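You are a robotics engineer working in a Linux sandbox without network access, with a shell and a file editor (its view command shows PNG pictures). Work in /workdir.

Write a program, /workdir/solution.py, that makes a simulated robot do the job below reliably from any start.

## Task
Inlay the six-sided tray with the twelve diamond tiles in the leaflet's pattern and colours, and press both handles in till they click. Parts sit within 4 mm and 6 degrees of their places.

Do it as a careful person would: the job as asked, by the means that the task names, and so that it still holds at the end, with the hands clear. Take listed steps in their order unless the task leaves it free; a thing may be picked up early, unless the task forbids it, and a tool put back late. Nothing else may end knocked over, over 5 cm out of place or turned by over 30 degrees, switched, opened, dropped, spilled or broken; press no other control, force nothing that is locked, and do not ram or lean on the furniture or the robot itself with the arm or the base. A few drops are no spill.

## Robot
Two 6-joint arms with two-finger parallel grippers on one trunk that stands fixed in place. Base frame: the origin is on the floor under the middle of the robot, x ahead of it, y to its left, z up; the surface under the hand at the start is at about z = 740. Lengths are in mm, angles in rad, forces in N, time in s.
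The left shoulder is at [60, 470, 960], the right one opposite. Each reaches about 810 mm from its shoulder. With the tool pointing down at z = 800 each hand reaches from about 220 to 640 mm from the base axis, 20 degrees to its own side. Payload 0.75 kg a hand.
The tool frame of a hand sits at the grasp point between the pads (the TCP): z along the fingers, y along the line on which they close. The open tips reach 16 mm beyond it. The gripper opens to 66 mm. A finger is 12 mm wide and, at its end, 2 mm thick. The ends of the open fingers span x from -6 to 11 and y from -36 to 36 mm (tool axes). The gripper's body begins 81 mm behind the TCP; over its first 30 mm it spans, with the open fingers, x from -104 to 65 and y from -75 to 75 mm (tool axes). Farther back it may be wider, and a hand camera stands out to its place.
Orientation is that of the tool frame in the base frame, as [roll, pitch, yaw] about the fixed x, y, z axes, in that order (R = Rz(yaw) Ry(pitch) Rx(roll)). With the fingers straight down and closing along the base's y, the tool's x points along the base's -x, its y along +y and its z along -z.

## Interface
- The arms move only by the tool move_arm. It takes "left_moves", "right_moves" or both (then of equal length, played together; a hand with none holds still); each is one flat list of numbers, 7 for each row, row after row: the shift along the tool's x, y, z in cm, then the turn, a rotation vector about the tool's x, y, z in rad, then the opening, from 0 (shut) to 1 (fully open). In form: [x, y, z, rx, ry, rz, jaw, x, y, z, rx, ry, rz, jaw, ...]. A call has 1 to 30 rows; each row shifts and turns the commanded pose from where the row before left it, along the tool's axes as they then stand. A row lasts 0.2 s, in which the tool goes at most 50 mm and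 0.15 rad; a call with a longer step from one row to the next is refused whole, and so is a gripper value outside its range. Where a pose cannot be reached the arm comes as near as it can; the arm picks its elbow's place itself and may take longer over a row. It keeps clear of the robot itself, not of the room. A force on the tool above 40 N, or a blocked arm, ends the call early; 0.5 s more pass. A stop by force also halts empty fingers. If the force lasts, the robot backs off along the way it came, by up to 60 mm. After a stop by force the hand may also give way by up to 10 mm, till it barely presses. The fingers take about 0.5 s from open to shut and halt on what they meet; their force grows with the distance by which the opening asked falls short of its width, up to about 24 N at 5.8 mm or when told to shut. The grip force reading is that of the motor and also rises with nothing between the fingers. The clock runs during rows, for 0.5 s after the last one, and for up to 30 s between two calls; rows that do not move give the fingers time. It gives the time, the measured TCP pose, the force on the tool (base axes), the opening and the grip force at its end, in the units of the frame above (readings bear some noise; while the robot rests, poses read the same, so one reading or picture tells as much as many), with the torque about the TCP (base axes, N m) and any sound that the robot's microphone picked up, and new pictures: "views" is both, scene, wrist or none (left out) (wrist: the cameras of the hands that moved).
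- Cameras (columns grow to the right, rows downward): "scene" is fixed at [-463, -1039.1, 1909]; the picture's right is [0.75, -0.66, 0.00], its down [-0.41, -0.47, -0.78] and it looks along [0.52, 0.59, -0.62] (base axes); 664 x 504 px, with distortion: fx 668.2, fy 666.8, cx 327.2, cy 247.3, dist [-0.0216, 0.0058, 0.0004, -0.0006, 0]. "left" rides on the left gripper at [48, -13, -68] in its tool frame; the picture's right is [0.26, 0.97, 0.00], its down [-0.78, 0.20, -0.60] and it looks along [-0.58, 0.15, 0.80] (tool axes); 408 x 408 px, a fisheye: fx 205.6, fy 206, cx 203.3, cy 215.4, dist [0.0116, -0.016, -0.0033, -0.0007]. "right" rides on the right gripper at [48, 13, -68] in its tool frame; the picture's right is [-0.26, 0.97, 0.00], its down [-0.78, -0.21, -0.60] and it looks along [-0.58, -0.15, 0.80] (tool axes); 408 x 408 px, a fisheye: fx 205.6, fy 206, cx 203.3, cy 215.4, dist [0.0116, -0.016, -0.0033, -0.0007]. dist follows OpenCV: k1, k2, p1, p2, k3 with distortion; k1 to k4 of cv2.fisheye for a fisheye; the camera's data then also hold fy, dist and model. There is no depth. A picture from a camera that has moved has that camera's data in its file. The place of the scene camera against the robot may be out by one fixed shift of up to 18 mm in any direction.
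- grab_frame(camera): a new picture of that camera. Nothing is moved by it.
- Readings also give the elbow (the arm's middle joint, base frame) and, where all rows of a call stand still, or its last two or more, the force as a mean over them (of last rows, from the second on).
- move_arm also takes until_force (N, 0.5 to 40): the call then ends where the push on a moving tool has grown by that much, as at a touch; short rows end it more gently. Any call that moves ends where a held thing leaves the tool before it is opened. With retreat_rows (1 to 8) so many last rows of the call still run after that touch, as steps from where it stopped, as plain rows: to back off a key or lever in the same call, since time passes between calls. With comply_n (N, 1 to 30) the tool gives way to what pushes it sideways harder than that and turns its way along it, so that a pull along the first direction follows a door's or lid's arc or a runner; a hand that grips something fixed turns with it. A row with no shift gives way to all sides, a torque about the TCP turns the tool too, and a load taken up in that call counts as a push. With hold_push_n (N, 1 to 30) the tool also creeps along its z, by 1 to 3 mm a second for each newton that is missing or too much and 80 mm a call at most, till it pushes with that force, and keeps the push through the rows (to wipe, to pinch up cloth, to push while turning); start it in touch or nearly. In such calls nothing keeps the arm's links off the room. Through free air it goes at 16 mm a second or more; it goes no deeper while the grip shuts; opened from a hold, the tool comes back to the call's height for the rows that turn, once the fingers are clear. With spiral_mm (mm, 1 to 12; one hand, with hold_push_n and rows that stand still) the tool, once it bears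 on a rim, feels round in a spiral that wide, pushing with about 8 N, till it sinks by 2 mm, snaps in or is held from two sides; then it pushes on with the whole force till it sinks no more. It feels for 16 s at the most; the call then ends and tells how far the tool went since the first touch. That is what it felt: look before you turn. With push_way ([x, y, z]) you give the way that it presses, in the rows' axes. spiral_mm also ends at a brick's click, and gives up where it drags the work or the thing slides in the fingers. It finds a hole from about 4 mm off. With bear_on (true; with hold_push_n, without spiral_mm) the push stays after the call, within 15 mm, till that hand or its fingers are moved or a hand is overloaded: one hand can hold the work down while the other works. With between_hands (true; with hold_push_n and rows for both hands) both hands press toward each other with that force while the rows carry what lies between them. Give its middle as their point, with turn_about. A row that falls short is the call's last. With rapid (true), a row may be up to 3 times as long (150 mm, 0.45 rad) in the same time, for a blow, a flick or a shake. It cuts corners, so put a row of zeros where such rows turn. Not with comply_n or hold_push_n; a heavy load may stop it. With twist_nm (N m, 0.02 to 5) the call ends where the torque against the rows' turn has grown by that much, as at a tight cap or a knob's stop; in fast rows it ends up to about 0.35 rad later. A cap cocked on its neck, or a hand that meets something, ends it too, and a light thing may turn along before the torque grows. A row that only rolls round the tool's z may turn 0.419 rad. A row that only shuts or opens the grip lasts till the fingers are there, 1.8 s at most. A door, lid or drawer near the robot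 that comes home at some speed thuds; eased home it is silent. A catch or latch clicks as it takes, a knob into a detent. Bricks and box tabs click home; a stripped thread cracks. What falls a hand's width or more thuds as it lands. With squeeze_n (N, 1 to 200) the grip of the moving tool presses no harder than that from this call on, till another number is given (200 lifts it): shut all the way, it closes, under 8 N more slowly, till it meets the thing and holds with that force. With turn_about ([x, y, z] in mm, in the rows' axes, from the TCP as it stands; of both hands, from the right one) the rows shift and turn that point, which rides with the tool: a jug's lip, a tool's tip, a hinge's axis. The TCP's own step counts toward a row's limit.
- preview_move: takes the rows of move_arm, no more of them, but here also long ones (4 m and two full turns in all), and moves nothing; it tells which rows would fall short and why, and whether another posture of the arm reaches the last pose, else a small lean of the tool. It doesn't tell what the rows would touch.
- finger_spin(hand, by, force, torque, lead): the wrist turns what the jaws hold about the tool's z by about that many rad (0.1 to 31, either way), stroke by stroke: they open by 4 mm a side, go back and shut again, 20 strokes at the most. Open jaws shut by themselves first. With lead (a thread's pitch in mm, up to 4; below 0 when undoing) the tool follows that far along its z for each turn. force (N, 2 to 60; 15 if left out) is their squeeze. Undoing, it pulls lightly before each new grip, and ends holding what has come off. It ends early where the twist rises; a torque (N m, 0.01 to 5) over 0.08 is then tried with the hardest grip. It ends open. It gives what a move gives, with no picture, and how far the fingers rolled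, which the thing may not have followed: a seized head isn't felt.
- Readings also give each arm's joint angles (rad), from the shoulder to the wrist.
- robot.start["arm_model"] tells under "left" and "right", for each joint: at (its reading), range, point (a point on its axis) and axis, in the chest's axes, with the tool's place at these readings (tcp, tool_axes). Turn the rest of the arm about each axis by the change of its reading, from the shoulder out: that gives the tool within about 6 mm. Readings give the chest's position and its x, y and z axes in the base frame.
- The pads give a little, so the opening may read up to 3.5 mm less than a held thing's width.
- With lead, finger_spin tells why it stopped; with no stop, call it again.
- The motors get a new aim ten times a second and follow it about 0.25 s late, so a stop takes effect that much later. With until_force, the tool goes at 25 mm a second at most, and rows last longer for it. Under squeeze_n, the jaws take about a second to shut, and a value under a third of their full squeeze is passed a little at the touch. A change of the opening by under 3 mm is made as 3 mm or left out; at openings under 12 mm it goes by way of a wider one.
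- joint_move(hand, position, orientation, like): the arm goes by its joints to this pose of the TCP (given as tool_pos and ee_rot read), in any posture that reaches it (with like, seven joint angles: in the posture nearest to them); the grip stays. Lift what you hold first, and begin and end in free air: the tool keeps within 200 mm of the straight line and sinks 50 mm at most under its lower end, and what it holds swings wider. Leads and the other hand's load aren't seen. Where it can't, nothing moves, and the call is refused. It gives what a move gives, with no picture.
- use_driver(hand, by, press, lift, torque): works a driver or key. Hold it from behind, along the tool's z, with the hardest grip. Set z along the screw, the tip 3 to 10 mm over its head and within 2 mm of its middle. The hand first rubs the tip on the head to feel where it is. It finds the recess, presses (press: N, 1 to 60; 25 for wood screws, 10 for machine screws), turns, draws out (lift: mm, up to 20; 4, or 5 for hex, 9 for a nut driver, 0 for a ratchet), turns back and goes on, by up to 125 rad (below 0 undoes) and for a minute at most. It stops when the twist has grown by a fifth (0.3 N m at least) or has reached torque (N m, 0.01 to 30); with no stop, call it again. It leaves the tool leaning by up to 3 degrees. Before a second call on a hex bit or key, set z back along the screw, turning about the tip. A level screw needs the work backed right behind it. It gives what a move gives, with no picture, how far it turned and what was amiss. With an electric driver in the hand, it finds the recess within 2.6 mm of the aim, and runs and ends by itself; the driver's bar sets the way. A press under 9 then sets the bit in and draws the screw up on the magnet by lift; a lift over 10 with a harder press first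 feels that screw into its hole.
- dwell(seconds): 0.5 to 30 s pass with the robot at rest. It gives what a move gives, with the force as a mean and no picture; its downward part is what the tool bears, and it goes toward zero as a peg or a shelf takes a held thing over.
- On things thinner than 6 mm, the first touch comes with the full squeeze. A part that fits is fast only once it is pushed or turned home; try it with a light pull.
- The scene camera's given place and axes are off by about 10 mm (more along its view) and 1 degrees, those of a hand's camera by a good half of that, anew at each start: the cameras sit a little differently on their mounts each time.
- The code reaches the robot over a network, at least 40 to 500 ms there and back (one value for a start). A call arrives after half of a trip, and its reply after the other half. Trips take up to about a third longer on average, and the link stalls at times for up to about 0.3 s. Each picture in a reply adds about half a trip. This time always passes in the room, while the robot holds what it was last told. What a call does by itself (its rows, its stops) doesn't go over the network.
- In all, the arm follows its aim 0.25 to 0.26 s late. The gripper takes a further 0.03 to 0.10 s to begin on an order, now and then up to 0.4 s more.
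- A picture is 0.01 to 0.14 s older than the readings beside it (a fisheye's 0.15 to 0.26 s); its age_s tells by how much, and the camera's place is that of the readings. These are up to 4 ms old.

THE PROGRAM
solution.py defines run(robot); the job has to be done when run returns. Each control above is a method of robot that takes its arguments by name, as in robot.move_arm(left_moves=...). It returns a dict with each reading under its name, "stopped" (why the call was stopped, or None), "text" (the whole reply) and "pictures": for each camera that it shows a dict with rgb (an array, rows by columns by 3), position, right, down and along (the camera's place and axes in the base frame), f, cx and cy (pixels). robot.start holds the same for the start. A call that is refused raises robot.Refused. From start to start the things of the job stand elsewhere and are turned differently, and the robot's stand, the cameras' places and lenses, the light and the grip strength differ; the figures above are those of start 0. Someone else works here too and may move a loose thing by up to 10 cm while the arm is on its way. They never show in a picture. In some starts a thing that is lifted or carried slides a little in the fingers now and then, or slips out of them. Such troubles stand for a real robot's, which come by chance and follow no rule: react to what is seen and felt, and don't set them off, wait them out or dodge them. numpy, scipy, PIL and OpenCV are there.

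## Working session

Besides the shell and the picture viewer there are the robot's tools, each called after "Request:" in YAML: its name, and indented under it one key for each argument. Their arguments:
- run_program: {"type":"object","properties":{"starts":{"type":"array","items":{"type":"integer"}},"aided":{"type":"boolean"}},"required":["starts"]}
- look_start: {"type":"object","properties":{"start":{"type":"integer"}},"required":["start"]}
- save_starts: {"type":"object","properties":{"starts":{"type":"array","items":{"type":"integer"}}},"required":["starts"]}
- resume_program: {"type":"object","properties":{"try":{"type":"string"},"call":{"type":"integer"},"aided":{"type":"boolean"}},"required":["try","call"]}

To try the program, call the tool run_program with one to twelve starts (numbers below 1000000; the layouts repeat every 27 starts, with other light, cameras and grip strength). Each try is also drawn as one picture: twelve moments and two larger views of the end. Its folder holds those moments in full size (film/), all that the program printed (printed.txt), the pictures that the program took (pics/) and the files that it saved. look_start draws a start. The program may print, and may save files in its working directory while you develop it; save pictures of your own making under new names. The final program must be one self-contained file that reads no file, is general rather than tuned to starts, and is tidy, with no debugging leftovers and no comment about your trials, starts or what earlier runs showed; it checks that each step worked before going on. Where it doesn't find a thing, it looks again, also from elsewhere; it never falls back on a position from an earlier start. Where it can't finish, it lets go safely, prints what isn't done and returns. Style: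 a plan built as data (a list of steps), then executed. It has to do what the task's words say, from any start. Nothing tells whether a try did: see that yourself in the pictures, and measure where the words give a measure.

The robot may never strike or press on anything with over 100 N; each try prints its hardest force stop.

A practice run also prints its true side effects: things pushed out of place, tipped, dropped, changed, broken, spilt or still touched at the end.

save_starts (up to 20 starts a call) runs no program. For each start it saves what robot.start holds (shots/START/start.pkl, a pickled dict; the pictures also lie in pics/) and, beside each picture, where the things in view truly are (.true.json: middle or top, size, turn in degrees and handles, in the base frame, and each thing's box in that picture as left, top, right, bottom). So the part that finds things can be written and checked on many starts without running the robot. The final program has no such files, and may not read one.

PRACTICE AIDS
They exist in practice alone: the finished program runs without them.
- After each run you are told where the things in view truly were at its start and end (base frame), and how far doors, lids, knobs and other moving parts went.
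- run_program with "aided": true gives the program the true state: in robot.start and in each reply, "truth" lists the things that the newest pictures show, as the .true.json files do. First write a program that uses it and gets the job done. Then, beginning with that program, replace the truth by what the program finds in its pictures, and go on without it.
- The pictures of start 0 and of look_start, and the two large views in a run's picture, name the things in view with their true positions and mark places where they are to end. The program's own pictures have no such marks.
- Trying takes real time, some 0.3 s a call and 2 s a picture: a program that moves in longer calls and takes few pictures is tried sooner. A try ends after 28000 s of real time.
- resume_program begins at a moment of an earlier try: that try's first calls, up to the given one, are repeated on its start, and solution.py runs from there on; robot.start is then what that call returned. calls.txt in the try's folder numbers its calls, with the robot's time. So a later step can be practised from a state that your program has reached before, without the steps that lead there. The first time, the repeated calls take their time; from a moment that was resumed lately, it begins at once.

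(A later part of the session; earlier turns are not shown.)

```bash
cd /workdir && ls && wc -l solution.py core.py && cmp solution.py core.py && diff <(cat src_v47/*.py) core.py
```

```text
__pycache__
an1.py
an2.py
an3.py
an4.py
an5.py
an6.py
an7.py
an8.py
build.sh
collect.py
core.py
core_old.py
data.py
dbg.py
dev.py
dev_far.py
devsolution.py
ed.py
exp_handle.py
fake.py
final_035.py
final_040.py
final_048.py
fix1.py
fix2.py
fix3.py
fix4.py
fix5.py
fix6.py
lib.py
m1.py
mont.py
mp.py
pics
plot.py
runs
rv.py
shots
show.py
show_old.py
solution.py
src
src_v25
src_v27
src_v30
src_v34
src_v37
src_v39
src_v46
src_v47
st.py
start0
t1.py
t10.py
t11.py
t12.py
t13.py
t14.py
t15.py
t16.py
t17.py
t18.py
t19.py
t2.py
t20.py
t21.py
t22.py
t23.py
t24.py
t25.py
t26.py
t27.py
t28.py
t29.py
t3.py
t30.py
t31.py
t32.py
t33.py
t34.py
t35.py
t36.py
t37.py
t38.py
t39.py
t4.py
t40.py
t41.py
t42.py
t5.py
t6.py
t7.py
t8.py
t9.py
tidy1.py
tr.py
tr2.py
v
vw.py
z.py
zoom.py
  2496 solution.py
  2496 core.py
  4992 total
1333a1334,1337
> OUTER_OUTLOOKS = [(0, 540, 240), (240, 520, 240), (320, 400, 240), (300, 280, 240)]
> # The rounds of a search: the outlooks, and the middle and half sizes of the area, in the board's frame.
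> SEARCHES = [(FAR_OUTLOOKS, (0, 0, 0), (270, 530)), (NEAR_OUTLOOKS, (0, 0, 0), (270, 530)),
>             (OUTER_OUTLOOKS, (100, 0, 0), (290, 620))]
1614,1615c1618,1619
<     def study(self, thing, place, earlier=()):
<         """Looks closely from two sides at a place; tells whether the thing was found about there."""
---
>     def study(self, thing, place, earlier=(), follow=False):
>         """Looks closely from two sides at a place, and may follow up glimpses; tells whether the thing was found."""
1618c1622,1623
<         for seed in self.places_of(thing, views, place, (130, 130))[:3]:
---
>         glimpses = self.places_of(thing, views, place, (130, 130))[:3]
>         for seed in glimpses:
1626c1631
<         return False
---
>         return follow and any(self.study(thing, seed, views) for seed in glimpses if np.linalg.norm(seed - place) > 40)
1629c1634
<         if not self.study(thing, thing.place):
---
>         if not self.study(thing, thing.place, follow=True):
1640c1645
<         for outlooks in (FAR_OUTLOOKS, NEAR_OUTLOOKS):
---
>         for outlooks, middle, half in SEARCHES:
1645c1650
<                 tried = []
---
>                 tried, area = [], (apply(self.board, middle), half)
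1647c1652
<                     if (closely or isinstance(thing, Tile)) and self.seek(thing, views, closely, tried):
---
>                     if (closely or isinstance(thing, Tile)) and self.seek(thing, views, area, closely, tried):
1655c1660
<     def seek(self, thing, views, closely, tried):
---
>     def seek(self, thing, views, area, closely, tried):
1657c1662
<         for place in self.places_of(thing, views, self.board[:3, 3], (270, 530)):
---
>         for place in self.places_of(thing, views, *area):
1869,1870c1874,1876
<     poses = np.array([grip_pose(tool_axes(radial, lean * DEG), top + 11 * outward, -UP, 3)
<                       for top in tops for lean in range(0, 55, 3)])
---
>     options = list(itertools.product(tops, range(0, 55, 2), (11, 8, 5, 2)))
>     poses = np.array([grip_pose(tool_axes(radial, lean * DEG), top + beyond * outward, -UP, 3)
>                       for top, lean, beyond in options])
1872c1878,1879
<     costs, drags = strain(arm, poses, LEAST_ROOM / 2) + 1 + poses[:, 2, 2] + aside / 100, []
---
>     costs, drags = strain(arm, poses, LEAST_ROOM / 4) + 1 + poses[:, 2, 2] + aside / 100, []
>     costs += [(11 - beyond) / 12 for *_, beyond in options]
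2023c2030
<         T = shifted(T, (thing.place - planned) * [1, 1, 0])
---
>         T = arm.within_reach(shifted(T, (thing.place - planned) * [1, 1, 0]))
```

```bash
cd /workdir && sed -n 1320,1345p core.py && sed -n 1560,1700p core.py
```

```text
            return self.match(views, poses)
        fans = [[pose(place, rot_z(yaw * DEG) @ rot_x(roll * DEG)) for yaw in range(first, first + 180, 12)]
                for roll in (0, 60, 90, 125) for first in (-45, 135)]
        found = [search(rate, starts, (16, 16, 0, 2, 2, 8), 300, 7, self.rests(relief)) for starts in fans]
        found = [search(rate, [T], (3, 3, 4, 6, 6, 3), 200, 9) for T, _ in sorted(found, key=lambda f: -f[1])[:3]]
        return [T for T, rating in sorted(found, key=lambda f: -f[1]) if rating > max(f[1] for f in found) - 0.04]


# ---------------------------------------------------------------- the work place

LEAST_ROOM = 0.08                   # joint room that a planned pose has to leave
# Points of the board's left half (and, mirrored, of its right half) to look at, and from how far.
FAR_OUTLOOKS = [(-40, 290, 310), (150, 310, 290), (0, 60, 290)]
NEAR_OUTLOOKS = [(-110, 200, 210), (-110, 400, 210), (40, 420, 210), (190, 400, 210), (120, 220, 210), (0, 50, 200)]
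OUTER_OUTLOOKS = [(0, 540, 240), (240, 520, 240), (320, 400, 240), (300, 280, 240)]
# The rounds of a search: the outlooks, and the middle and half sizes of the area, in the board's frame.
SEARCHES = [(FAR_OUTLOOKS, (0, 0, 0), (270, 530)), (NEAR_OUTLOOKS, (0, 0, 0), (270, 530)),
            (OUTER_OUTLOOKS, (100, 0, 0), (290, 620))]


def backed(T, distance):
    """The hand drawn back as nearly upward as the plane of its fingers allows."""
    return shifted(T, distance * unit(UP - T[2, 1] * T[:3, 1]))


class Bench:
        views = []
        for arm in self.arms[::-1]:
            self.find_tray(arm)
            self.travel(arm, outlook[arm])
            views.append(self.look(arm))
        self.leaflet, self.scheme, rating = read_leaflet(views, self.board)
        if rating < 0.15:
            raise Trouble("the leaflet could not be read")

    # ---- finding the loose things

    def locate(self, thing, views, place):
        """The best fit, in the first view, of a thing that lies somewhere near a place."""
        best, solids = None, self.hiding(thing, place)
        for T in thing.guesses(views, place, self.relief(thing)):
            fit = thing.fit(views[:1], T, spread(3, 4), solids=solids)
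            best = fit if best is None or fit.merit > best.merit else best
            if thing.trusts(best) and best.share > 0.93:
                break
        return best

    def accept(self, thing, view, fit):
        """Gives a thing its fitted pose; one that lies flat on the board also tells how the hand stands."""
        T = fit.T = twin_near(fit.T, thing.T)
        for lying in twins(thing.LYING):
            level = flat_pose(T[0, 3], T[1, 3], BOARD_TOP, yaw_of(T @ inv(lying))) @ lying
            if (apart(level, T)[1] < 5 and (self.relief(thing).height(apply(level, thing.POINTS), 2) == BOARD_TOP).all()
                    and self.rig.learn_level(view, fit, level)):
                break
        thing.T = fit.T
        self.note_homes()

    def refind(self, thing, view):
        """Fits a thing near its known pose; tells whether it was there."""
        fit = thing.refit(view, self.hiding(thing, thing.place))
        there = thing.trusts(fit) and thing.shows(view, fit.T)
        if there:
            self.accept(thing, view, fit)
        return there

    def places_of(self, thing, views, centre, half):
        """Where the views show a thing's stuff that belongs to no other known thing."""
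        others = [other for other in self.lying(thing)
                  if other.stuff == thing.stuff or isinstance(thing, Tile) and other.home is None]
        for view in views:
            view.arm.frame_mask(view)
            view.cover(hull_points(np.vstack(leaflet_faces(self.leaflet)), 7))
            for part in [part for other in others for part in other.parts()]:
                view.cover(part, grow=2)
        places = seeds(views, thing.stuff, np.r_[centre[:2], BOARD_TOP + 10], half, *thing.SEEDS)
        for view in views:
            view.arm.frame_mask(view)
        return places

    def is_new(self, thing, T):
        """Whether a thing found at this pose is not just another, known one."""
        return all(type(other) is not type(thing) or apart(T, other.T)[0] > 8 for other in self.lying(thing))

    def study(self, thing, place, earlier=(), follow=False):
        """Looks closely from two sides at a place, and may follow up glimpses; tells whether the thing was found."""
        arm = self.arm_near(place)
        views = [self.look_at(arm, place, 175, aside=aside) for aside in (0.45, -0.45)][::-1]
        glimpses = self.places_of(thing, views, place, (130, 130))[:3]
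        for seed in glimpses:
            near = best_views(views, seed, 2)
            fit = self.locate(thing, near + best_views(earlier, seed, 2), seed)
            if fit and thing.trusts(fit) and self.is_new(thing, fit.T):
                thing.T = fit.T
                if near[0] is views[0]:
                    self.accept(thing, near[0], fit)
                return True
        return follow and any(self.study(thing, seed, views) for seed in glimpses if np.linalg.norm(seed - place) > 40)

    def find_again(self, thing):
        if not self.study(thing, thing.place, follow=True):
            raise Trouble(f"a {thing} has gone from its place")

    def survey(self):
        """Finds every loose thing afresh, and looks from further places while one is missing."""
        self.things = [thing for thing in self.things if thing.home is not None]
        wanted = [Tile(self.rig, colour, self.board) for colour in COLOURS for _ in range(4)]
        wanted += [Handle(self.rig, "brass", self.board) for _ in range(2)]
        for thing in self.things:
            wanted.remove(next(other for other in wanted if other.stuff == thing.stuff))
        views = []
        for outlooks, middle, half in SEARCHES:
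            for arm in self.arms:
                views += [self.look_at(arm, apply(self.board, [x, y * arm.side, 5]), distance, heading=0.0)
                          for x, y, distance in outlooks]
            for closely in (False, True):
                tried, area = [], (apply(self.board, middle), half)
                for thing in list(wanted):
                    if (closely or isinstance(thing, Tile)) and self.seek(thing, views, area, closely, tried):
                        self.things.append(thing)
                        self.note_homes()
                        wanted.remove(thing)
            if not wanted:
                return
        raise Trouble("not found: " + ", ".join(map(str, wanted)))

    def seek(self, thing, views, area, closely, tried):
        """Finds one more thing of a kind: a flat tile in the survey's views, others by a closer look."""
        for place in self.places_of(thing, views, *area):
            if any(stuff == thing.stuff and np.linalg.norm(place - p) < 30 for stuff, p in tried):
                continue
            if closely and self.study(thing, place, views):
                return True
            near = best_views(views, place, 2)
            if not closely and near:
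                T = next(thing.guesses(near, place, self.relief()))
                fit = thing.fit(near[:1], T, spread((4, 4, 2), (1, 1, 6)), solids=self.solids_near(place, 130))
                inside = np.abs(apply(inv(self.board), fit.T[:3, 3]))[:2] < np.array(BOARD_HALF) - 10
                if fit.met >= 50 and fit.share > 0.88 and inside.all() and self.is_new(thing, fit.T):
                    thing.T = flat_pose(*fit.T[:2, 3], T[2, 3], yaw_of(fit.T))
                    return True
            tried.append((thing.stuff, place))
        return False


# ---------------------------------------------------------------- choosing grips

Carry = namedtuple("Carry", "cost thing arm grip goal")
BARE = Relief([])
STANDOFF = 4.5                      # of the shut fingers from what they are about to push
PUSHER = np.array([p for p in np.vstack(both_fingers(hull_points(FINGER_END, 41), 0)) if p[2] > TIP - 12])


def strain(arm, poses, least=LEAST_ROOM):
    """A cost for having the hand at each pose, which grows toward the end of the arm's reach and with past troubles."""
    room = joint_room(arm.solver()(poses))
    return np.where(room > least, 0.03 / np.maximum(room, least), np.inf) + 0.3 * arm.troubles_near(poses)


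def approach_strain(arm, poses, height):
    """The strain of coming down to each pose from this height."""
    return np.maximum(strain(arm, poses), strain(arm, pose(height * UP) @ poses))


def room_under(relief, poses, opening):
    """How far the hand could sink at these poses; the lower finger of a tilted one may just brush."""
    return relief.clearance(poses, hand_parts(opening)) + 5 * np.abs(poses[:, 2, 1])
```

```bash
cd /workdir && sed -n 1840,2130p core.py
```

```text
def shove_options():
    """The hand's poses from which a tile can be pushed by a side, the directions, and costs; in the tile's frame."""
    options = []
    for bearing, turn, lean, along in itertools.product((60, 120, 240, 300), range(0, 360, 15), range(0, 41, 8),
                                                        (0, 7, -7)):
        way, side, _ = rot_z(bearing * DEG).T
        T = pushing_pose(tool_axes((bearing + turn) * DEG, lean * DEG), along * side - TILE_WIDTH / 2 * way, way, 6.5)
        options.append((T, way, 0.3 * (lean / 30) ** 2 + abs(along) / 20 + 0.3 * abs(math.cos(turn * DEG))))
    return [np.array(column) for column in zip(*options)]


SHOVES = shove_options()


def best_shove(bench, tile, way):
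    """How to push a tile about this way, if there is room: an arm, its shut hand beside the tile, the direction."""
    poses, ways = tile.T @ SHOVES[0], unit(SHOVES[1] @ tile.T[:3, :3].T * [1, 1, 0])
    costs = SHOVES[2] - 3 * ways @ unit(way)
    costs[(bench.relief(tile).clearance(poses, hand_parts(0)) < 0) | (ways @ unit(way) < 0.3)] = np.inf
    costs = np.array([costs + 2 * approach_strain(arm, poses, 45) for arm in bench.arms])
    if np.isinf(costs.min()):
        return None
    best = costs.min(0).argmin()
    return bench.arms[costs[:, best].argmin()], poses[best], ways[best]


def best_drag(bench, thing):
    """How to draw a far thing nearer by bearing on it with the shut fingers: an arm, its first pose and its shift."""
    if from_brink(bench.board, thing.place) < 200:
        return None
    arm, others = bench.arm_near(thing.place), bench.relief(thing)
    radial, points = math.atan2(*(thing.place - shoulder(arm.hand))[1::-1]), apply(thing.T, thing.POINTS)
    outward, tops = rot_z(radial)[:, 0], apply(thing.T, 0.9 * thing.INSIDE) + np.ravel(thing.RADII)[0] * UP
    options = list(itertools.product(tops, range(0, 55, 2), (11, 8, 5, 2)))
    poses = np.array([grip_pose(tool_axes(radial, lean * DEG), top + beyond * outward, -UP, 3)
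                      for top, lean, beyond in options])
    aside = np.abs(np.cross(outward, poses[:, :3, 3] - thing.place)[:, 2])
    costs, drags = strain(arm, poses, LEAST_ROOM / 4) + 1 + poses[:, 2, 2] + aside / 100, []
    costs += [(11 - beyond) / 12 for *_, beyond in options]
    for distance in (50, 35, 20):
        shifts = np.linspace(0, -distance, 11)[:, None] * outward
        gap = np.min([others.clearance(pose(shift) @ poses, hand_parts(0)) for shift in shifts[::5]], 0)
        if (others.height(points + shifts[:, None]) < others.height(points) + 1).all():
            drags += [(costs[k] - distance / 100, arm, poses[k], shifts[-1])
                      for k in np.flatnonzero((gap > 0) & (costs < 9))]
    return min(drags, key=lambda drag: drag[0])[1:] if drags else None


def cheapest(carries):
    return min((carry for carry in carries if carry and np.isfinite(carry.cost)), key=lambda c: c.cost, default=None)


def outline_of(T):
    return apply(T, at_height(TILE_CORNERS, 0))[:, :2]


def room_about(T, neighbours, shifts=np.zeros((1, 2))):
    """The least gap to the rim and to these poses of tiles that a tile has at each shift from a pose in the tray."""
    own = outline_of(T)
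    corners = own + shifts[:, None]
    room = RIM_IN - (corners @ side_normals(hexagon(RIM_IN)).T).max((1, 2))
    for other in map(outline_of, neighbours):
        normals = np.vstack([side_normals(own), side_normals(other)])
        room = np.minimum(room, ((other @ normals.T).min(0) - (corners @ normals.T).max(1)).max(1))
    return room


def easiest_entry(slot, neighbours):
    """The pose near a slot at which a tile has most room, and that room."""
    aim = slot_pose(slot, 0.0 if is_outer(slot) else 1.2)
    shifts = np.array(list(itertools.product(np.arange(-4, 4.1, 0.25), repeat=2)))
    room = room_about(aim, neighbours, shifts)
    best = np.argmax(np.minimum(room, 2.2) - 0.1 * np.linalg.norm(shifts, axis=1))
    return shifted(aim, [*shifts[best], 0]), room[best]


# ---------------------------------------------------------------- the work

NEAR_ENOUGH, BEST_PLACE = 512.0, 475.0          # for the tray's middle, if the hands are to reach all of it
SEATED, SEATING_FORCE = 0.9, 2.5                # how far outward of its slot's middle a tile bears on its neighbours
DRAGGING_FORCE, HAULING_FORCE = 4.0, np.array([16.0, 4.0, 5.0])
LEAST_SLACK = 0.7                               # on each side of a tile that is to go into its slot


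class Job(Bench):
    """The skills of the job. Each step first sees whether it is needed, so it can be done over."""

    first_place = None

    # ---- taking up and putting down

    def pick(self, carry):
        """Takes up a thing; tells False if it lay otherwise than the carry was planned for."""
        thing, arm, grip, planned = carry.thing, carry.arm, carry.grip, carry.thing.T

        def in_reach():
            return arm.reaches([backed(thing.T @ grip.T, height) for height in (0, 22)]).all()
        arm.open()
        self.travel(arm, backed(planned @ grip.T, 65))
        if not self.refind(thing, self.look(arm)):
            arm.shun()
            self.find_again(thing)
            return False
        if np.greater(apart(thing.T, planned), (8, 7)).any() or not in_reach():
            return False
        arm.open(grip.opening)
        arm.go(backed(thing.T @ grip.T, 22), 20)
        seen = thing.T
        if not self.refind(thing, self.look(arm)) or np.greater(apart(thing.T, seen), (6, 7)).any():
            thing.T = seen
            return self.give_up(arm)
        if not in_reach():
            return self.give_up(arm)
        arm.go(backed(thing.T @ grip.T, 8), 10)
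        T, relief = thing.T @ grip.T, self.relief(thing)
        miss = arm.go(raised(T, max(0, 0.5 - relief.clearance(T[None], hand_parts(grip.opening))[0])), 6, free=False)
        if miss[2] < -4.5:
            return self.give_up(arm)
        if isinstance(thing, Handle) and relief.clearance(T[None], hand_parts(grip.opening))[0] < 2:
            arm.set_jaw(grip.width + 4)
            arm.go(raised(T, -2.5), 3, free=False)
        width = arm.set_jaw(0)
        if not grip.width - 5 < width < grip.width + 3:
            arm.set_jaw(max(grip.opening, width + 6))
            return self.give_up(arm)
        arm.load, arm.grip, thing.home = thing, inv(thing.T) @ arm.tool(), None
        arm.go(arm.within_reach(raised(arm.tool(), 45)), 12, via=[raised(arm.tool(), 12)])
        return True

    def give_up(self, arm):
        arm.shun()
        self.back_off(arm)
        return False

    def back_off(self, arm, distance=45):
        arm.go(arm.within_reach(backed(arm.tool(), distance)), 15)

    def let_go(self, arm):
        """Opens the hand. Fingers that are wedged in beside the thing first draw it up till they are free."""
        width, T = arm.reading("width"), arm.tool()
        for height in (0, 3, 6, 9):
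            if height:
                arm.set_jaw(0)
                arm.go(raised(T, height), 3, free=False)
            arm.load.T = arm.tool() @ inv(arm.grip)
            if arm.set_jaw(width + 9) > width + 4:
                break
        arm.load = None

    def put_down(self, arm, goal=None, margin=0.0):
        """Lays the held thing on the bare board, if possible so that it can go on to the goal from there."""
        thing, width = arm.load, arm.reading("width")
        holds = [(0.0, arm, Grip(arm.grip, width, width + 9, 0.0))]
        carry = Ways(self, thing, goal).relay(holds) or Ways(self, thing).relay(holds)
        if carry is None:
            raise Trouble(f"there is no room to put the {thing} down")
        T = raised(carry.goal @ arm.grip, margin)
        self.travel(arm, raised(T, 35))
        arm.go(raised(T, 8), 12)
        arm.go(T, 6, free=False)
        self.let_go(arm)
        self.back_off(arm)
        if abs(carry.goal[2, 2] - thing.LYING[2, 2]) > 0.05:
            self.find_again(thing)

    def shift(self, carry, goal=None):
        """Moves a thing to a better spot on the board; tells whether it could be taken up."""
        if not self.pick(carry):
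            return False
        self.look(carry.arm)
        self.put_down(carry.arm, goal)
        return True

    def clear_away(self, things):
        """Moves one of the things to a free spot; tells whether any can be moved."""
        carry = cheapest(Ways(self, thing).relay() for thing in things)
        if carry and self.shift(carry):
            carry.thing.moves += 1
        return carry is not None

    def drag(self, thing):
        """Draws a thing nearer that cannot be taken where it lies; tells whether there is a way to."""
        plan = best_drag(self, thing)
        if plan is None:
            return False
        (arm, T, shift), planned = plan, thing.place
        arm.open()
        self.travel(arm, backed(T, 60))
        self.refind(thing, self.look(arm))
        T = arm.within_reach(shifted(T, (thing.place - planned) * [1, 1, 0]))
        arm.set_jaw(0)
        for height in (25, 10):
            arm.go(raised(T, height), 10)
        for goal in (T, shifted(T, shift)):
            arm.go(goal, 4, free=False, push=-DRAGGING_FORCE * UP)
        arm.go(raised(shifted(T, shift), 50), 10, free=False)
        self.find_again(thing)
        return True

    def make_way(self, ways, loose):
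        """Clears the room for passing a thing on, or that around it, or draws it nearer; tells whether it could."""
        needed = [way.thing for way in ways]
        between = [other for other in loose if other not in needed and between_hands(other.place)]
        crowd = [other for other in loose
                 if any(0 < np.linalg.norm(other.place - thing.place) < 110 for thing in needed)]
        return (any(way.can_take() for way in ways) and self.clear_away(between)
                or self.clear_away(crowd) or any(self.drag(thing) for thing in needed))

    def fetch(self, stuff, goal):
        """Gets a loose thing into a hand that can bring it to the goal, by way of the board if need be."""
        for _ in range(12):
            loose = [thing for thing in self.things if thing.home is None]
            things = [thing for thing in loose if thing.stuff == stuff]
            in_the_way = [thing for thing in loose if thing.in_tray or apart(thing.T, goal)[0] < 45]
            if self.clear_away([thing for thing in in_the_way if thing not in things]):
                continue
            ways = [Ways(self, thing, goal) for thing in [thing for thing in things if thing in in_the_way] or things]
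            carry = cheapest(way.direct() for way in ways)
            relay = None if carry else cheapest(way.relay() for way in ways)
            if carry and self.pick(carry):
                return carry
            if relay:
                self.shift(relay, goal)
            elif not (carry or self.make_way(ways, loose)):
                raise Trouble(f"no {stuff} part can be brought to its place")
        raise Trouble(f"no {stuff} part could be taken up")

    def empty_hands(self):
        for arm in self.arms:
            if arm.load and arm.reading("width") < 3:
                arm.load = None
            if not arm.load and arm.jaw == 0:
                arm.set_jaw(arm.reading("width") + 9)
            if arm.tool()[2, 3] < 840:
                self.back_off(arm) if arm.synced else arm.sync(arm.within_reach(backed(arm.tool(), 45)))
            if arm.load:
                self.put_down(arm, margin=4.0)

    def stand_clear(self):
        self.empty_hands()
        for arm in self.arms:
            arm.open()
            self.park(arm)

    # ---- the board

    def line_up(self, choices, opening):
        """Lets both hands down, each to the easiest of its choice of poses in the tray's frame."""
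        goals = {}
        for arm in self.arms:
            goals[arm] = inv(self.rig.tray) @ easiest([arm], self.rig.tray @ np.array(choices(arm.side)))[1]
            lug = apply(self.rig.tray, [0, 130 * arm.side, RIM_TOP])
            self.look_at(arm, lug, 170, heading=0.0, aside=-0.6 * arm.side)
        for arm, local in goals.items():
            arm.open(opening)
            arm.go(raised(self.rig.tray @ local, 45), 25)
            self.look(arm)
            for height in (24, 14):
                arm.go(raised(self.rig.tray @ local, height), 10)
            if arm.go(self.rig.tray @ local, 6, free=False)[2] < -5:
                raise Trouble("a hand has come down on something")

    def haul(self, way, distance):
        """Moves both hands along a straight way with as much force as that takes."""
        starts, forces, gone = [arm.tool() for arm in self.arms], np.zeros((2, 3)), np.zeros(2)
        for _ in range(10 + int(distance / 5)):
            goals = [shifted(start, min(gone.min() + 10, distance) * way) for start in starts]
            self.rig.play({arm: arm.rows_for(goal, 4, push=force)
                           for arm, goal, force in zip(self.arms, goals, forces)})
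            misses = np.array([offset(goal, arm.tool())[:3] for arm, goal in zip(self.arms, goals)])
            forces = np.clip(forces + 0.3 * (misses - 2 * way), -HAULING_FORCE, HAULING_FORCE)
            before = gone
            gone = np.array([offset(arm.tool(), start)[:3] @ way for arm, start in zip(self.arms, starts)])
            self.rig.state[:2] += (gone - before).min() * way[:2]
            if gone.min() > distance - 4 or np.abs(misses).max() > 18:
                break
        self.rig.play({arm: arm.rows_for(arm.tool(), 4) for arm in self.arms})

    def draw_board(self):
        """Draws the board nearer by the tray's lugs if the tray's far side is out of reach."""
        self.first_place = self.rig.tray[:3, 3] if self.first_place is None else self.first_place
        if self.rig.tray[0, 3] < NEAR_ENOUGH:
            return
        for _ in range(8):
            if not self.clear_away([thing for thing in self.things if thing.in_tray or thing.on_table()]):
                break
        self.line_up(lug_grips, 56)
        if max(abs(arm.set_jaw(0) - (LUG_OUT - RIM_IN)) for arm in self.arms) > 4.5:
            raise Trouble("the tray's lugs were missed")
        self.haul(-AHEAD, self.rig.tray[0, 3] - BEST_PLACE)
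```

```bash
cd /workdir && cat runs/053_start236/log.txt | cut -c1-220 | head -80; cat dev_far.py
```

```text
1050 > get_ready 
1063  < fit_mount  = fit(-0.3,0.2,7.2 y0.5 t0.4) 304/306 
1063  < spot_tray  = [(492.5,32.1,746.5 y-3.5 t0.6) 0.69] 
1076  < fit_mount  = fit(-0.1,0.1,4.5 y-0.6 t0.4) 304/306 
1076  < spot_tray  = [(481.9,24.0,757.5 y1.2 t2.3) 0.65] 
1076  > find_tray  R
1081   < spot_tray  = [(490.3,24.9,757.2 y1.0 t1.2) 0.67] 
1087   < spot_tray  = [(488.4,29.2,756.0 y2.6 t1.2) 0.71] 
1094   < spot_tray  = [(487.2,25.1,753.6 y0.6 t0.6) 0.80] 
1094    tray view8 280 357 [-3.1 -7.7 -2. ] [-0.37  1.58  4.73]
1101   tray view9 148 186 [-0.7  0.7  0.4] [ 0.26 -0.14  0.11]
1101  > find_tray  L
1111   < spot_tray  = [(496.0,32.5,748.7 y-2.0 t0.5) 0.66] 
1111    tray view10 313 366 [-6.1  6.5 -5.4] [ 1.72 -0.33 -2.29]
1117   tray view11 207 233 [-1.1 -1.4 -1.1] [-0.01  0.27 -0.07]
1117  < read_leaflet  = [(787.8,-79.9,739.4 y3.2 t0.0)  0.59] 
1117 > survey 
1122   tray view12 77 101 [-1.2 -0.7  0.2] [-0.06  0.07 -0.02]
1132   tray view14 302 337 [-1.2  0.8 -0.4] [ 0.11  0.13 -0.02]
1141   tray view15 67 77 [-1.2 -0.  -0.4] [0.01 0.04 0.07]
1150   tray view17 237 299 [-0.4 -0.5 -0.1] [-0.02  0.03  0.02]
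1150  > study  blue(479.4,25.4,755.0 y0.1 t0.0) [458.4, -48.6, 765.0] [view12 view13 view14 view15 view16 view17]
1156    tray view18 139 159 [-0.6 -1.7  0.7] [ 0.02 -0.27  0.09]
1160    tray view19 178 207 [ 0.8  0.4 -0. ] [ 0.12  0.02 -0.01]
1160   < locate  = fit(455.7,-48.0,773.4 y150.1 t0.8) 72/72 
1160  < study  = True 
1160  > study  cream(477.8,24.5,755.0 y-0.1 t0.0) [266.4, 527.4, 765.0] [view12 view13 view14 view15 view16 view17]
1168   < locate  = fit(186.0,667.8,768.8 y25.0 t20.6) 25/72 
1168   < locate  = fit(221.5,665.5,776.3 y24.8 t32.6) 28/66 
1168   < locate  = fit(255.1,568.7,753.9 y59.5 t8.0) 21/72 
1168  < study  = False [1.1s]
1168  > study  cream(477.8,24.5,755.0 y-0.1 t0.0) [593.4, 26.4, 765.0] [view12 view13 view14 view15 view16 view17]
1182    tray view22 137 179 [ 0.  -0.9  1.1] [0.19 0.15 0.06]
1185    tray view23 71 74 [-0.6 -0.3  0.6] [-0.15  0.15 -0.09]
1185   < locate  = fit(581.9,24.2,776.1 y89.9 t0.3) 72/72 
1185  < study  = True 
1185  > study  brass(478.2,24.1,755.0 y-0.2 t0.0) [626.4, -339.6, 765.0] [view12 view13 view14 view15 view16 view17]
1200   < locate  = fit(611.8,-307.3,798.4 y-90.2 t1.0) 120/147 
1200  < study  = True [1.1s]
1205   tray view26 49 58 [-0.1 -0.   0.2] [-0.04 -0.    0.01]
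1229   tray view31 210 239 [-0.5  0.1  0. ] [ 0.04 -0.04  0.06]
1239   tray view32 45 51 [0.2 0.1 0.4] [ 0.03 -0.05 -0.  ]
1260   tray view37 202 203 [-0.7 -0.1  0.3] [0.11 0.   0.05]
1260  > study  brass(477.8,24.0,755.0 y-0.2 t0.0) [612.8, -269.0, 765.0] [view12 view13 view14 view15 view16 view17]
1269   < locate  = fit(610.6,-308.6,799.7 y90.8 t44.3) 38/111 
1269  < study  = False [1.1s]
1269  > study  brass(477.8,24.0,755.0 y-0.2 t0.0) [615.8, -359.0, 765.0] [view12 view13 view14 view15 view16 view17]
1278   < locate  = fit(644.1,-266.7,797.0 y-174.7 t84.7) 22/160 
1278  < study  = False [1.1s]
1310  > study  brass(477.8,24.0,755.0 y-0.2 t0.0) [770.8, 330.7, 765.0] [view12 view13 view14 view15 view16 view17]
1317   < locate  = fit(788.7,350.5,745.3 y-100.4 t87.1) 116/182 
1317  < study  = True [1.1s]
1317 THINGS ['blue(540.1,-0.8,775.0 y151.9 t0.0)-30', 'blue(455.6,48.0,775.0 y150.2 t0.0)150', 'blue(541.3,97.9,775.0 y150.4 t0.0)60', 'green(458.6,97.5,775.0 y28.8 t0.0)120', 'green(458.3,0.3,775.0 y29.4 t0.0)-150', 'gr
1317 > study  brass(704.7,317.5,745.3 y-100.4 t87.1) [704.7, 317.5, 745.3]
1326  < locate  = fit(777.3,350.7,755.7 y-80.0 t52.8) 56/91 
1326 < study  = True 
1326 again True brass(777.3,350.7,755.7 y-80.0 t52.8)
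1326 CHECKPOINT h call 115
1326 > fit_handle  left
1326  > fetch 
1326   > clear_away  []
1326   < clear_away  = False 
1326   < relay  = <6.71 brass(611.8,-307.3,798.4 y-90.2 t1.0) R w12/24 c0.03 tool-tilt32 ->(377.4,-135.7,774.0 y45.6 t70.3)> 
1326   < relay  = <4.86 brass(777.3,350.7,755.7 y-80.0 t52.8) L w12/24 c1.01 tool-tilt49 ->(539.0,403.8,783.6 y3.7 t64.2)> 
1326   > pick  <4.86 brass(777.3,350.7,755.7 y-80.0 t52.8) L w12/24 c1.01 tool-tilt49 ->(539.0,403.8,783.6 y3.7 t64.2)>
1337     refind view54 brass(777.0,353.1,753.7 y-79.1 t58.1) True (68, 119) [-0.3  2.4 -2. ] [-1.6 -6.2 -0.5]
1370     refind view55 brass(777.9,353.7,752.2 y-80.2 t59.8) True (53, 95) [ 0.9  0.7 -1.4] [-0.8 -2.1 -1.5]
1372     go L (757.5,379.1,767.5 y74.3 t57.8) miss [-3.4 -0.1 -9. ] [-0.3  0.6 -0.2] F [-2.9, 0.7, 7.6]
1372   ! pick Trouble("a pose is beyond the left arm's reach")
1372  ! fetch Trouble("a pose is beyond the left arm's reach")
1372 ! fit_handle Trouble("a pose is beyond the left arm's reach")
1372 > empty_hands 
1376 > find_tray  L
1399  < spot_tray  = [(498.3,26.8,754.6 y-0.3 t2.6) 0.69] 
1399   tray view56 263 271 [-0.1 -0.3 -0.3] [-0.   -0.18 -0.05]
1399 > survey 
1404   tray view57 74 79 [ 0.6 -0.7  0.6] [-0.07 -0.03  0.01]
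1412   tray view59 264 273 [ 0.5  0.3 -0.5] [ 0.03 -0.07  0.07]
1421   tray view60 72 78 [ 0.6 -0.3 -0.3] [-0.05 -0.01  0.01]
1430   tray view62 215 218 [-0.4 -0.1 -0.7] [-0.08  0.1   0.01]
import sys; sys.path.insert(0,'/workdir')
from dev import *
def body(robot):
    j=Job(robot); carry_out(j,PLAN[0]); carry_out(j,PLAN[1]); log('THINGS',[fmt(t)+str(t.home) for t in j.things])
    h=max((t for t in j.things if isinstance(t,Handle)),key=lambda t:t.place[1])
    if h.place[1]>0:
        h.T=shifted(h.T,(-84,-33,0)); log('again',works(j,Step('again','find_again',(h,),False)),fmt(h))
    checkpoint(j,'h')
    for st in PLAN:
        if st.skill=='fit_handle': print(carry_out(j,st)); break
run=wrapped(body)
```

```bash
cd /workdir && cat runs/053_start236/log.txt | cut -c1-200 | sed -n 80,130p; cat t40.py; cat t42.py
```

```text
1430   tray view62 215 218 [-0.4 -0.1 -0.7] [-0.08  0.1   0.01]
1430  > study  brass(477.7,23.9,755.0 y-0.2 t0.0) [624.7, -338.1, 765.0] [view57 view58 view59 view60 view61 view62]
1439   < locate  = fit(611.7,-307.6,798.4 y89.9 t0.7) 122/149 
1439  < study  = True [1.0s]
1439  > study  brass(477.7,23.9,755.0 y-0.2 t0.0) [609.7, -272.1, 765.0] [view57 view58 view59 view60 view61 view62]
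1447   < locate  = fit(610.4,-306.3,800.1 y-88.8 t84.8) 42/125 
1447  < study  = False [1.0s]
1453   tray view67 47 52 [0.9 0.2 0.1] [ 0.02 -0.07  0.06]
1477   tray view72 208 242 [-0.3 -0.   0.2] [ 0.04  0.01 -0.03]
1487   tray view73 44 50 [0.  0.1 0. ] [ 0.01  0.02 -0.01]
1508   tray view78 202 203 [-0.3  0.5  0.2] [ 0.16 -0.05  0.05]
1508  > study  brass(477.8,23.8,755.0 y-0.2 t0.0) [612.8, -272.2, 765.0] [view57 view58 view59 view60 view61 view62]
1517  < study  = False 
1517  > study  brass(477.8,23.8,755.0 y-0.2 t0.0) [615.8, -362.2, 765.0] [view57 view58 view59 view60 view61 view62]
1525   < locate  = fit(610.4,-283.2,803.7 y96.9 t31.3) 33/96 
1525  < study  = False [1.1s]
1557  > study  brass(477.8,23.8,755.0 y-0.2 t0.0) [770.8, 330.5, 765.0] [view57 view58 view59 view60 view61 view62]
1564   < locate  = fit(788.9,350.5,744.7 y-98.7 t89.3) 100/178 
1564  < study  = True [1.0s]
1564 > review_inlay 
1575   tray view93 186 213 [ 0.1 -0.  -0.2] [-0.03 -0.03 -0.12]
1575   refind view93 blue(540.5,97.5,775.0 y150.3 t0.1) True (65, 67) [-0.7 -0.3  0. ] [ 0.  -0.1 -0.1]
1575   refind view93 green(539.6,-50.8,775.0 y29.5 t0.0) True (55, 55) [-0.5 -0.5 -0. ] [0.  0.  0.3]
1575   refind view93 cream(413.4,24.1,775.1 y89.7 t0.0) True (72, 72) [-0.   0.1  0.1] [-0.  0. -0.]
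1575   refind view93 blue(455.5,-50.3,775.0 y149.9 t0.0) True (40, 40) [-0.2 -1.6  1.6] [-0.5 -0.5 -0.1]
1575   refind view93 cream(583.1,23.0,775.0 y89.5 t0.1) True (60, 61) [ 1.5 -0.9 -1. ] [-0.1  0.2 -0.3]
1575   refind view93 green(456.6,97.6,774.9 y29.8 t0.0) True (72, 72) [-2.   0.3 -0.1] [-0.   0.   1.1]
1575   refind view93 cream(498.7,-26.5,775.0 y90.0 t0.0) True (45, 46) [-0.3 -0.3 -0. ] [0. 0. 0.]
1575   refind view93 green(540.9,47.7,775.0 y29.1 t0.0) True (59, 63) [-0.5  0.4 -0. ] [-0.  -0.   0.2]
1575   refind view93 blue(542.3,-2.0,775.0 y149.7 t0.0) True (57, 72) [ 2.2 -1.  -0. ] [ 0.   0.  -2.2]
1575   refind view93 cream(499.5,72.5,775.0 y90.0 t0.0) True (72, 72) [-1.  0.  0.] [ 0. -0.  0.]
1575   refind view93 blue(455.1,48.9,775.0 y151.0 t0.0) True (59, 72) [-0.4  1.  -0. ] [0.  0.  0.9]
1575   refind view93 green(458.1,0.1,775.0 y29.1 t0.0) True (67, 72) [-0.2 -0.   0. ] [-0.  -0.  -0.3]
1575 > fit_handle  left
1575  > fetch 
1575   > clear_away  []
1575   < clear_away  = False 
1575   < relay  = <6.72 brass(611.7,-307.6,798.4 y89.9 t0.7) R w12/24 c0.03 tool-tilt32 ->(377.3,-135.8,774.0 y-134.4 t70.3)> 
1575   < relay  = None 
1575   > pick  <6.72 brass(611.7,-307.6,798.4 y89.9 t0.7) R w12/24 c0.03 tool-tilt32 ->(377.3,-135.8,774.0 y-134.4 t70.3)>
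1589     refind view94 brass(612.0,-308.2,798.6 y89.6 t1.2) True (135, 168) [ 0.2 -0.6  0.1] [ 0.7 -0.3 -0.3]
1592     refind view95 brass(611.7,-307.8,798.3 y89.7 t1.0) True (115, 147) [-0.3  0.5 -0.2] [-0.1  0.1  0.1]
1594     go R (604.2,-305.0,810.9 y-95.5 t32.2) miss [-0.2  0.4  0.5] [ 0.1 -0.1  0.2] F [-3.9, -1.6, 0.4]
1596     go R (608.3,-305.0,804.1 y-95.5 t32.2) miss [-0.6  0.9 -0.9] [ 0.1 -0.1  0.3] F [-3.2, -1.8, 0.4]
1597    < set_jaw R 0 = 11.80 
1600   < pick  = True 
1601    grip view96 shift(tool) [-0.7 -3.   1.6] turn [-2.7 -1.1 -0.2] (77, 116) 95 (85, 118) w 11.8
1601   > put_down  R (498.2,148.5,809.2 y-0.2 t0.0)
1601    < relay  = <2.44 brass(613.1,-309.0,835.9 y89.8 t2.8) R w12/20.8 c0.00 tool-tilt32 ->(377.3,-135.8,773.7 y-134.4 t71.4)> 
1615     go R (371.9,-133.9,780.4 y52.5 t38.4) miss [-1.4 -3.  -1.6] [-0.8  0.2 -0.1] F [-0.5, -2.4, 0.3]
1616    < set_jaw R 20.80 = 20.90 
from fake import *
import glob
s=int(sorted(glob.glob('shots/*'))[0].split('/')[-1]); j=make(s); j.things=[]; j.rig.state[:3]=[495,25,0]; j.leaflet=flat_pose(780,40,740,0)
goal=raised(j.rig.tray@lug_pose(1),4)
for x in (700,730,750,770,783,800,815):
  for yaw in (-99,81,-50,0,180):
    h=Handle(j.rig,'brass',flat_pose(x,350,740,yaw*DEG)@Handle.LYING); j.things=[h]
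    w=Ways(j,h,goal); d=w.direct(); r=None if d else w.relay(); dr=best_drag(j,h)
    def tilt(T): return round(math.acos(-T[2,2])/DEG)
    print(x,yaw,'legs',apply(h.T,[0,0,-30]).round()[:2],'take',round(float(w.take[j.arms[0]].min()),2),'direct',d and (round(float(d.cost),2),tilt(h.T@d.grip.T)),'relay',r and (round(float(r.cost),2),tilt(h.T@r.grip.T),r.grip.width),'drag',dr and (tilt(dr[1]),dr[1][:3,3].round().tolist(),round(np.linalg.norm(dr[2]))))
from fake import *
import glob
s=int(sorted(glob.glob('shots/*'))[0].split('/')[-1]); j=make(s); j.things=[]
for tx,ty in itertools.product((470,495,545,595),(-75,25,75)):
  j.rig.state[:3]=[tx,ty,0]; j.leaflet=flat_pose(max(tx,495)+285,ty+20,740,0); out=[]
  for arm in j.arms:
    for x,y,d in OUTER_OUTLOOKS:
        try: T=j.viewpoint(arm,apply(j.board,[x,y*arm.side,5]),d,heading=0.0); out.append(T[:3,3].round().astype(int).tolist() if arm.side>0 else 'ok')
        except Trouble: out.append('NONE')
  print(tx,ty,out)
```

```bash
cd /workdir && sed -n 1700,1840p core.py
```

```text
    return relief.clearance(poses, hand_parts(opening)) + 5 * np.abs(poses[:, 2, 1])


def grip_costs(arm, grips, T, relief):
    """What each grip costs an arm on a thing at this pose; infinite where the hand cannot get there."""
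    poses = T @ np.array([grip.T for grip in grips])
    costs = approach_strain(arm, poses, 35) + 0.2 * (1 + poses[:, 2, 2])
    openings = np.array([grip.opening for grip in grips])
    for opening in set(openings):
        chosen = np.isfinite(costs) & (openings == opening)
        if chosen.any():
            gap = room_under(relief, poses[chosen], opening)
            costs[chosen] += np.where(gap > 0, 0.1 * np.exp(-gap), np.inf)
    return costs


def between_hands(places):
    """Whether things at these places take up the room in which one hand can pass a thing to the other."""
    return np.all([np.linalg.norm(places - shoulder(hand), axis=-1) < 760 for hand in HANDS], 0)


def from_brink(board, places):
    """How far these places are from the board's near edge, at about which the table ends."""
    return places[..., 0] - board[0, 3] + BOARD_HALF[0]


class Ways:
    """The ways in which either arm can take a thing where it lies, and bring it to a goal."""

    def __init__(self, bench, thing, goal=None):
        self.bench, self.thing, self.relief = bench, thing, bench.relief(thing)
        own = np.array([grip.cost for grip in thing.GRIPS])
        T = thing.rests(self.relief)(thing.T[None])[0]
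        T = T if apart(T, thing.T)[0] < 4 else thing.T
        across = goal is not None and apply(inv(bench.rig.tray), np.array([T[:3, 3], goal[:3, 3]]))[:, 1].prod() < 0
        extra = 0.3 * thing.moves + thing.CROSSING_COST * across
        self.take = {arm: own + extra + grip_costs(arm, thing.GRIPS, T, self.relief)
                     for arm in bench.arms if thing in bench.lying() and not bench.burdens(thing)}
        own = np.where([grip.fitting for grip in thing.GRIPS], own, np.inf)
        self.goals = [] if goal is None else twins(goal)
        self.bring = {(arm, k): own + 2 * grip_costs(arm, thing.GRIPS, T, self.relief)
                      for arm in bench.arms for k, T in enumerate(self.goals)
                      if isinstance(thing, Tile) or arm.side * (inv(bench.rig.tray) @ T)[1, 3] > 0}

    def can_take(self):
        return any(np.isfinite(costs).any() for costs in self.take.values())

    def direct(self):
        """The best carry straight to the goal, if there is one."""
        carries = []
        for (arm, k), bring in self.bring.items():
            costs = self.take.get(arm, np.inf) + bring
            carries.append(Carry(costs.min(), self.thing, arm, self.thing.GRIPS[costs.argmin()], self.goals[k]))
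        return cheapest(carries)

    def free_spots(self):
        """Frames on the bare board in which the thing could lie with room around it."""
        spots = np.array([self.bench.board @ flat_pose(x, y, 0, yaw * DEG)
                          for x in range(-140, 141, 20) for y in range(-380, 381, 20) for yaw in range(0, 360, 15)])
        points = carried(spots @ self.thing.LYING, self.thing.POINTS[::2])
        return spots[np.all([self.relief.height(points, room) == BOARD_TOP for room in (0, 14)], (0, 2))]

    def lowered(self, grip, shares):
        """The ways to have a held thing on a bare top, as costs and poses: flat, or tilted to spare the hand."""
        for flip, share in itertools.product(twins(np.eye(4)), shares):
            T = self.thing.LYING @ flip
            fingers = (T @ grip.T)[:3, 2]
            tilt = share * math.acos(np.clip(-fingers[2], -1, 1))
            T = self.thing.rests(BARE)(nudged(T, np.r_[0, 0, 0, tilt * unit(np.cross(UP, fingers))])[None])[0]
            lack = -room_under(BARE, (T @ grip.T)[None], grip.opening)[0]
            if lack < 13 * share ** 2:
                yield (tilt / (20 * DEG)) ** 2, raised(T, max(lack, 0) - TABLE_TOP)

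    def options_at(self, spots, holds, shares=(0,)):
        """For each spot the best of these holds (cost, arm, grip): its cost, and its arm, grip and the thing's pose."""
        table, options = [], []
        for cost, arm, grip in holds:
            for extra, T in self.lowered(grip, shares) if len([o for o in options if o[0] is arm]) < 90 else ():
                table.append(cost + extra + strain(arm, spots @ (T @ grip.T)))
                options.append((arm, grip, T))
        if not options:
            return np.full(len(spots), np.inf), []
        return np.min(table, 0), [options[k] for k in np.argmin(table, 0)]

    def holds(self, tables):
        """The usable grips of these tables of costs (by arm), the cheapest first."""
        holds = [(costs[k], arm, self.thing.GRIPS[k])
                 for arm, costs in tables for k in np.flatnonzero(np.isfinite(costs))]
        return sorted(holds, key=lambda hold: hold[0])

    def relay(self, holds=None):
        """The best carry to a spot on the board from which the goal can be reached, if there is one."""
        spots = self.free_spots()
        if not len(spots):
            return None
        costs, first = self.options_at(spots, holds or self.holds(self.take.items()), (0, 0.35, 0.7, 1))
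        hops = [first]
        if len(self.goals):
            onward, second = self.options_at(spots, self.holds((arm, costs) for (arm, _), costs in self.bring.items()))
            costs, hops = costs + onward, [first, second]
        elif between_hands(self.thing.place):
            costs = costs + 0.6 * between_hands(spots[:, :3, 3])
        costs = costs + np.linalg.norm(spots[:, :2, 3] - self.thing.place[:2], axis=1) / 4000
        costs = costs + 1.5 * np.exp(-from_brink(self.bench.board, spots[:, :3, 3]) / 40)
        for other in self.bench.lying(self.thing):
            costs = costs + 0.5 * np.exp((60 - np.linalg.norm(spots[:, :2, 3] - other.place[:2], axis=1)) / 25)
        for k in np.argsort(costs)[:min(600, np.isfinite(costs).sum())]:
            if all(room_under(self.relief, (spots[k] @ T @ grip.T)[None], grip.opening + 4)[0] > -1
                   for _, grip, T in (hop[k] for hop in hops)):
                arm, grip, T = first[k]
                return Carry(costs[k], self.thing, arm, grip, spots[k] @ T)
        return None


def easiest(arms, poses):
    """The arm, and the one of these poses, with which the hand is most upright and has reach to spare."""
    poses = np.array(poses)
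    costs = np.array([approach_strain(arm, poses, 50) + 1 + poses[:, 2, 2] for arm in arms])
    if np.isinf(costs.min()):
        raise Trouble("a place is out of reach")
    return arms[costs.min(1).argmin()], poses[costs.min(0).argmin()]


def pushing_pose(R, point, way, depth):
    """The shut hand with axes R, about to push this way on a wall whose top edge runs through the point."""
    T = grip_pose(R, point, -UP, depth)
    ahead = apply(T, PUSHER) - point
    return shifted(T, -((ahead[ahead[:, 2] < 0] @ way).max() + STANDOFF) * way)


def lug_grips(side):
    """Poses, in the tray's frame, in which a hand can grip across a lug and the rim beside it."""
    point = np.array([-43, side * (RIM_IN + LUG_OUT) / 2, RIM_TOP])
    return [grip_pose(tool_axes(0, lean * DEG), point, -UP, 8) for lean in range(0, 36, 5)]


def lug_pushes(side):
    """Poses, in the tray's frame, from which a shut hand can push on a lug's near end."""
    return [pushing_pose(tool_axes(0, 27 * DEG), np.array([-LUG_HALF, side * (HOLE_Y + 1), LUG_TOP]), AHEAD, 13)]
```

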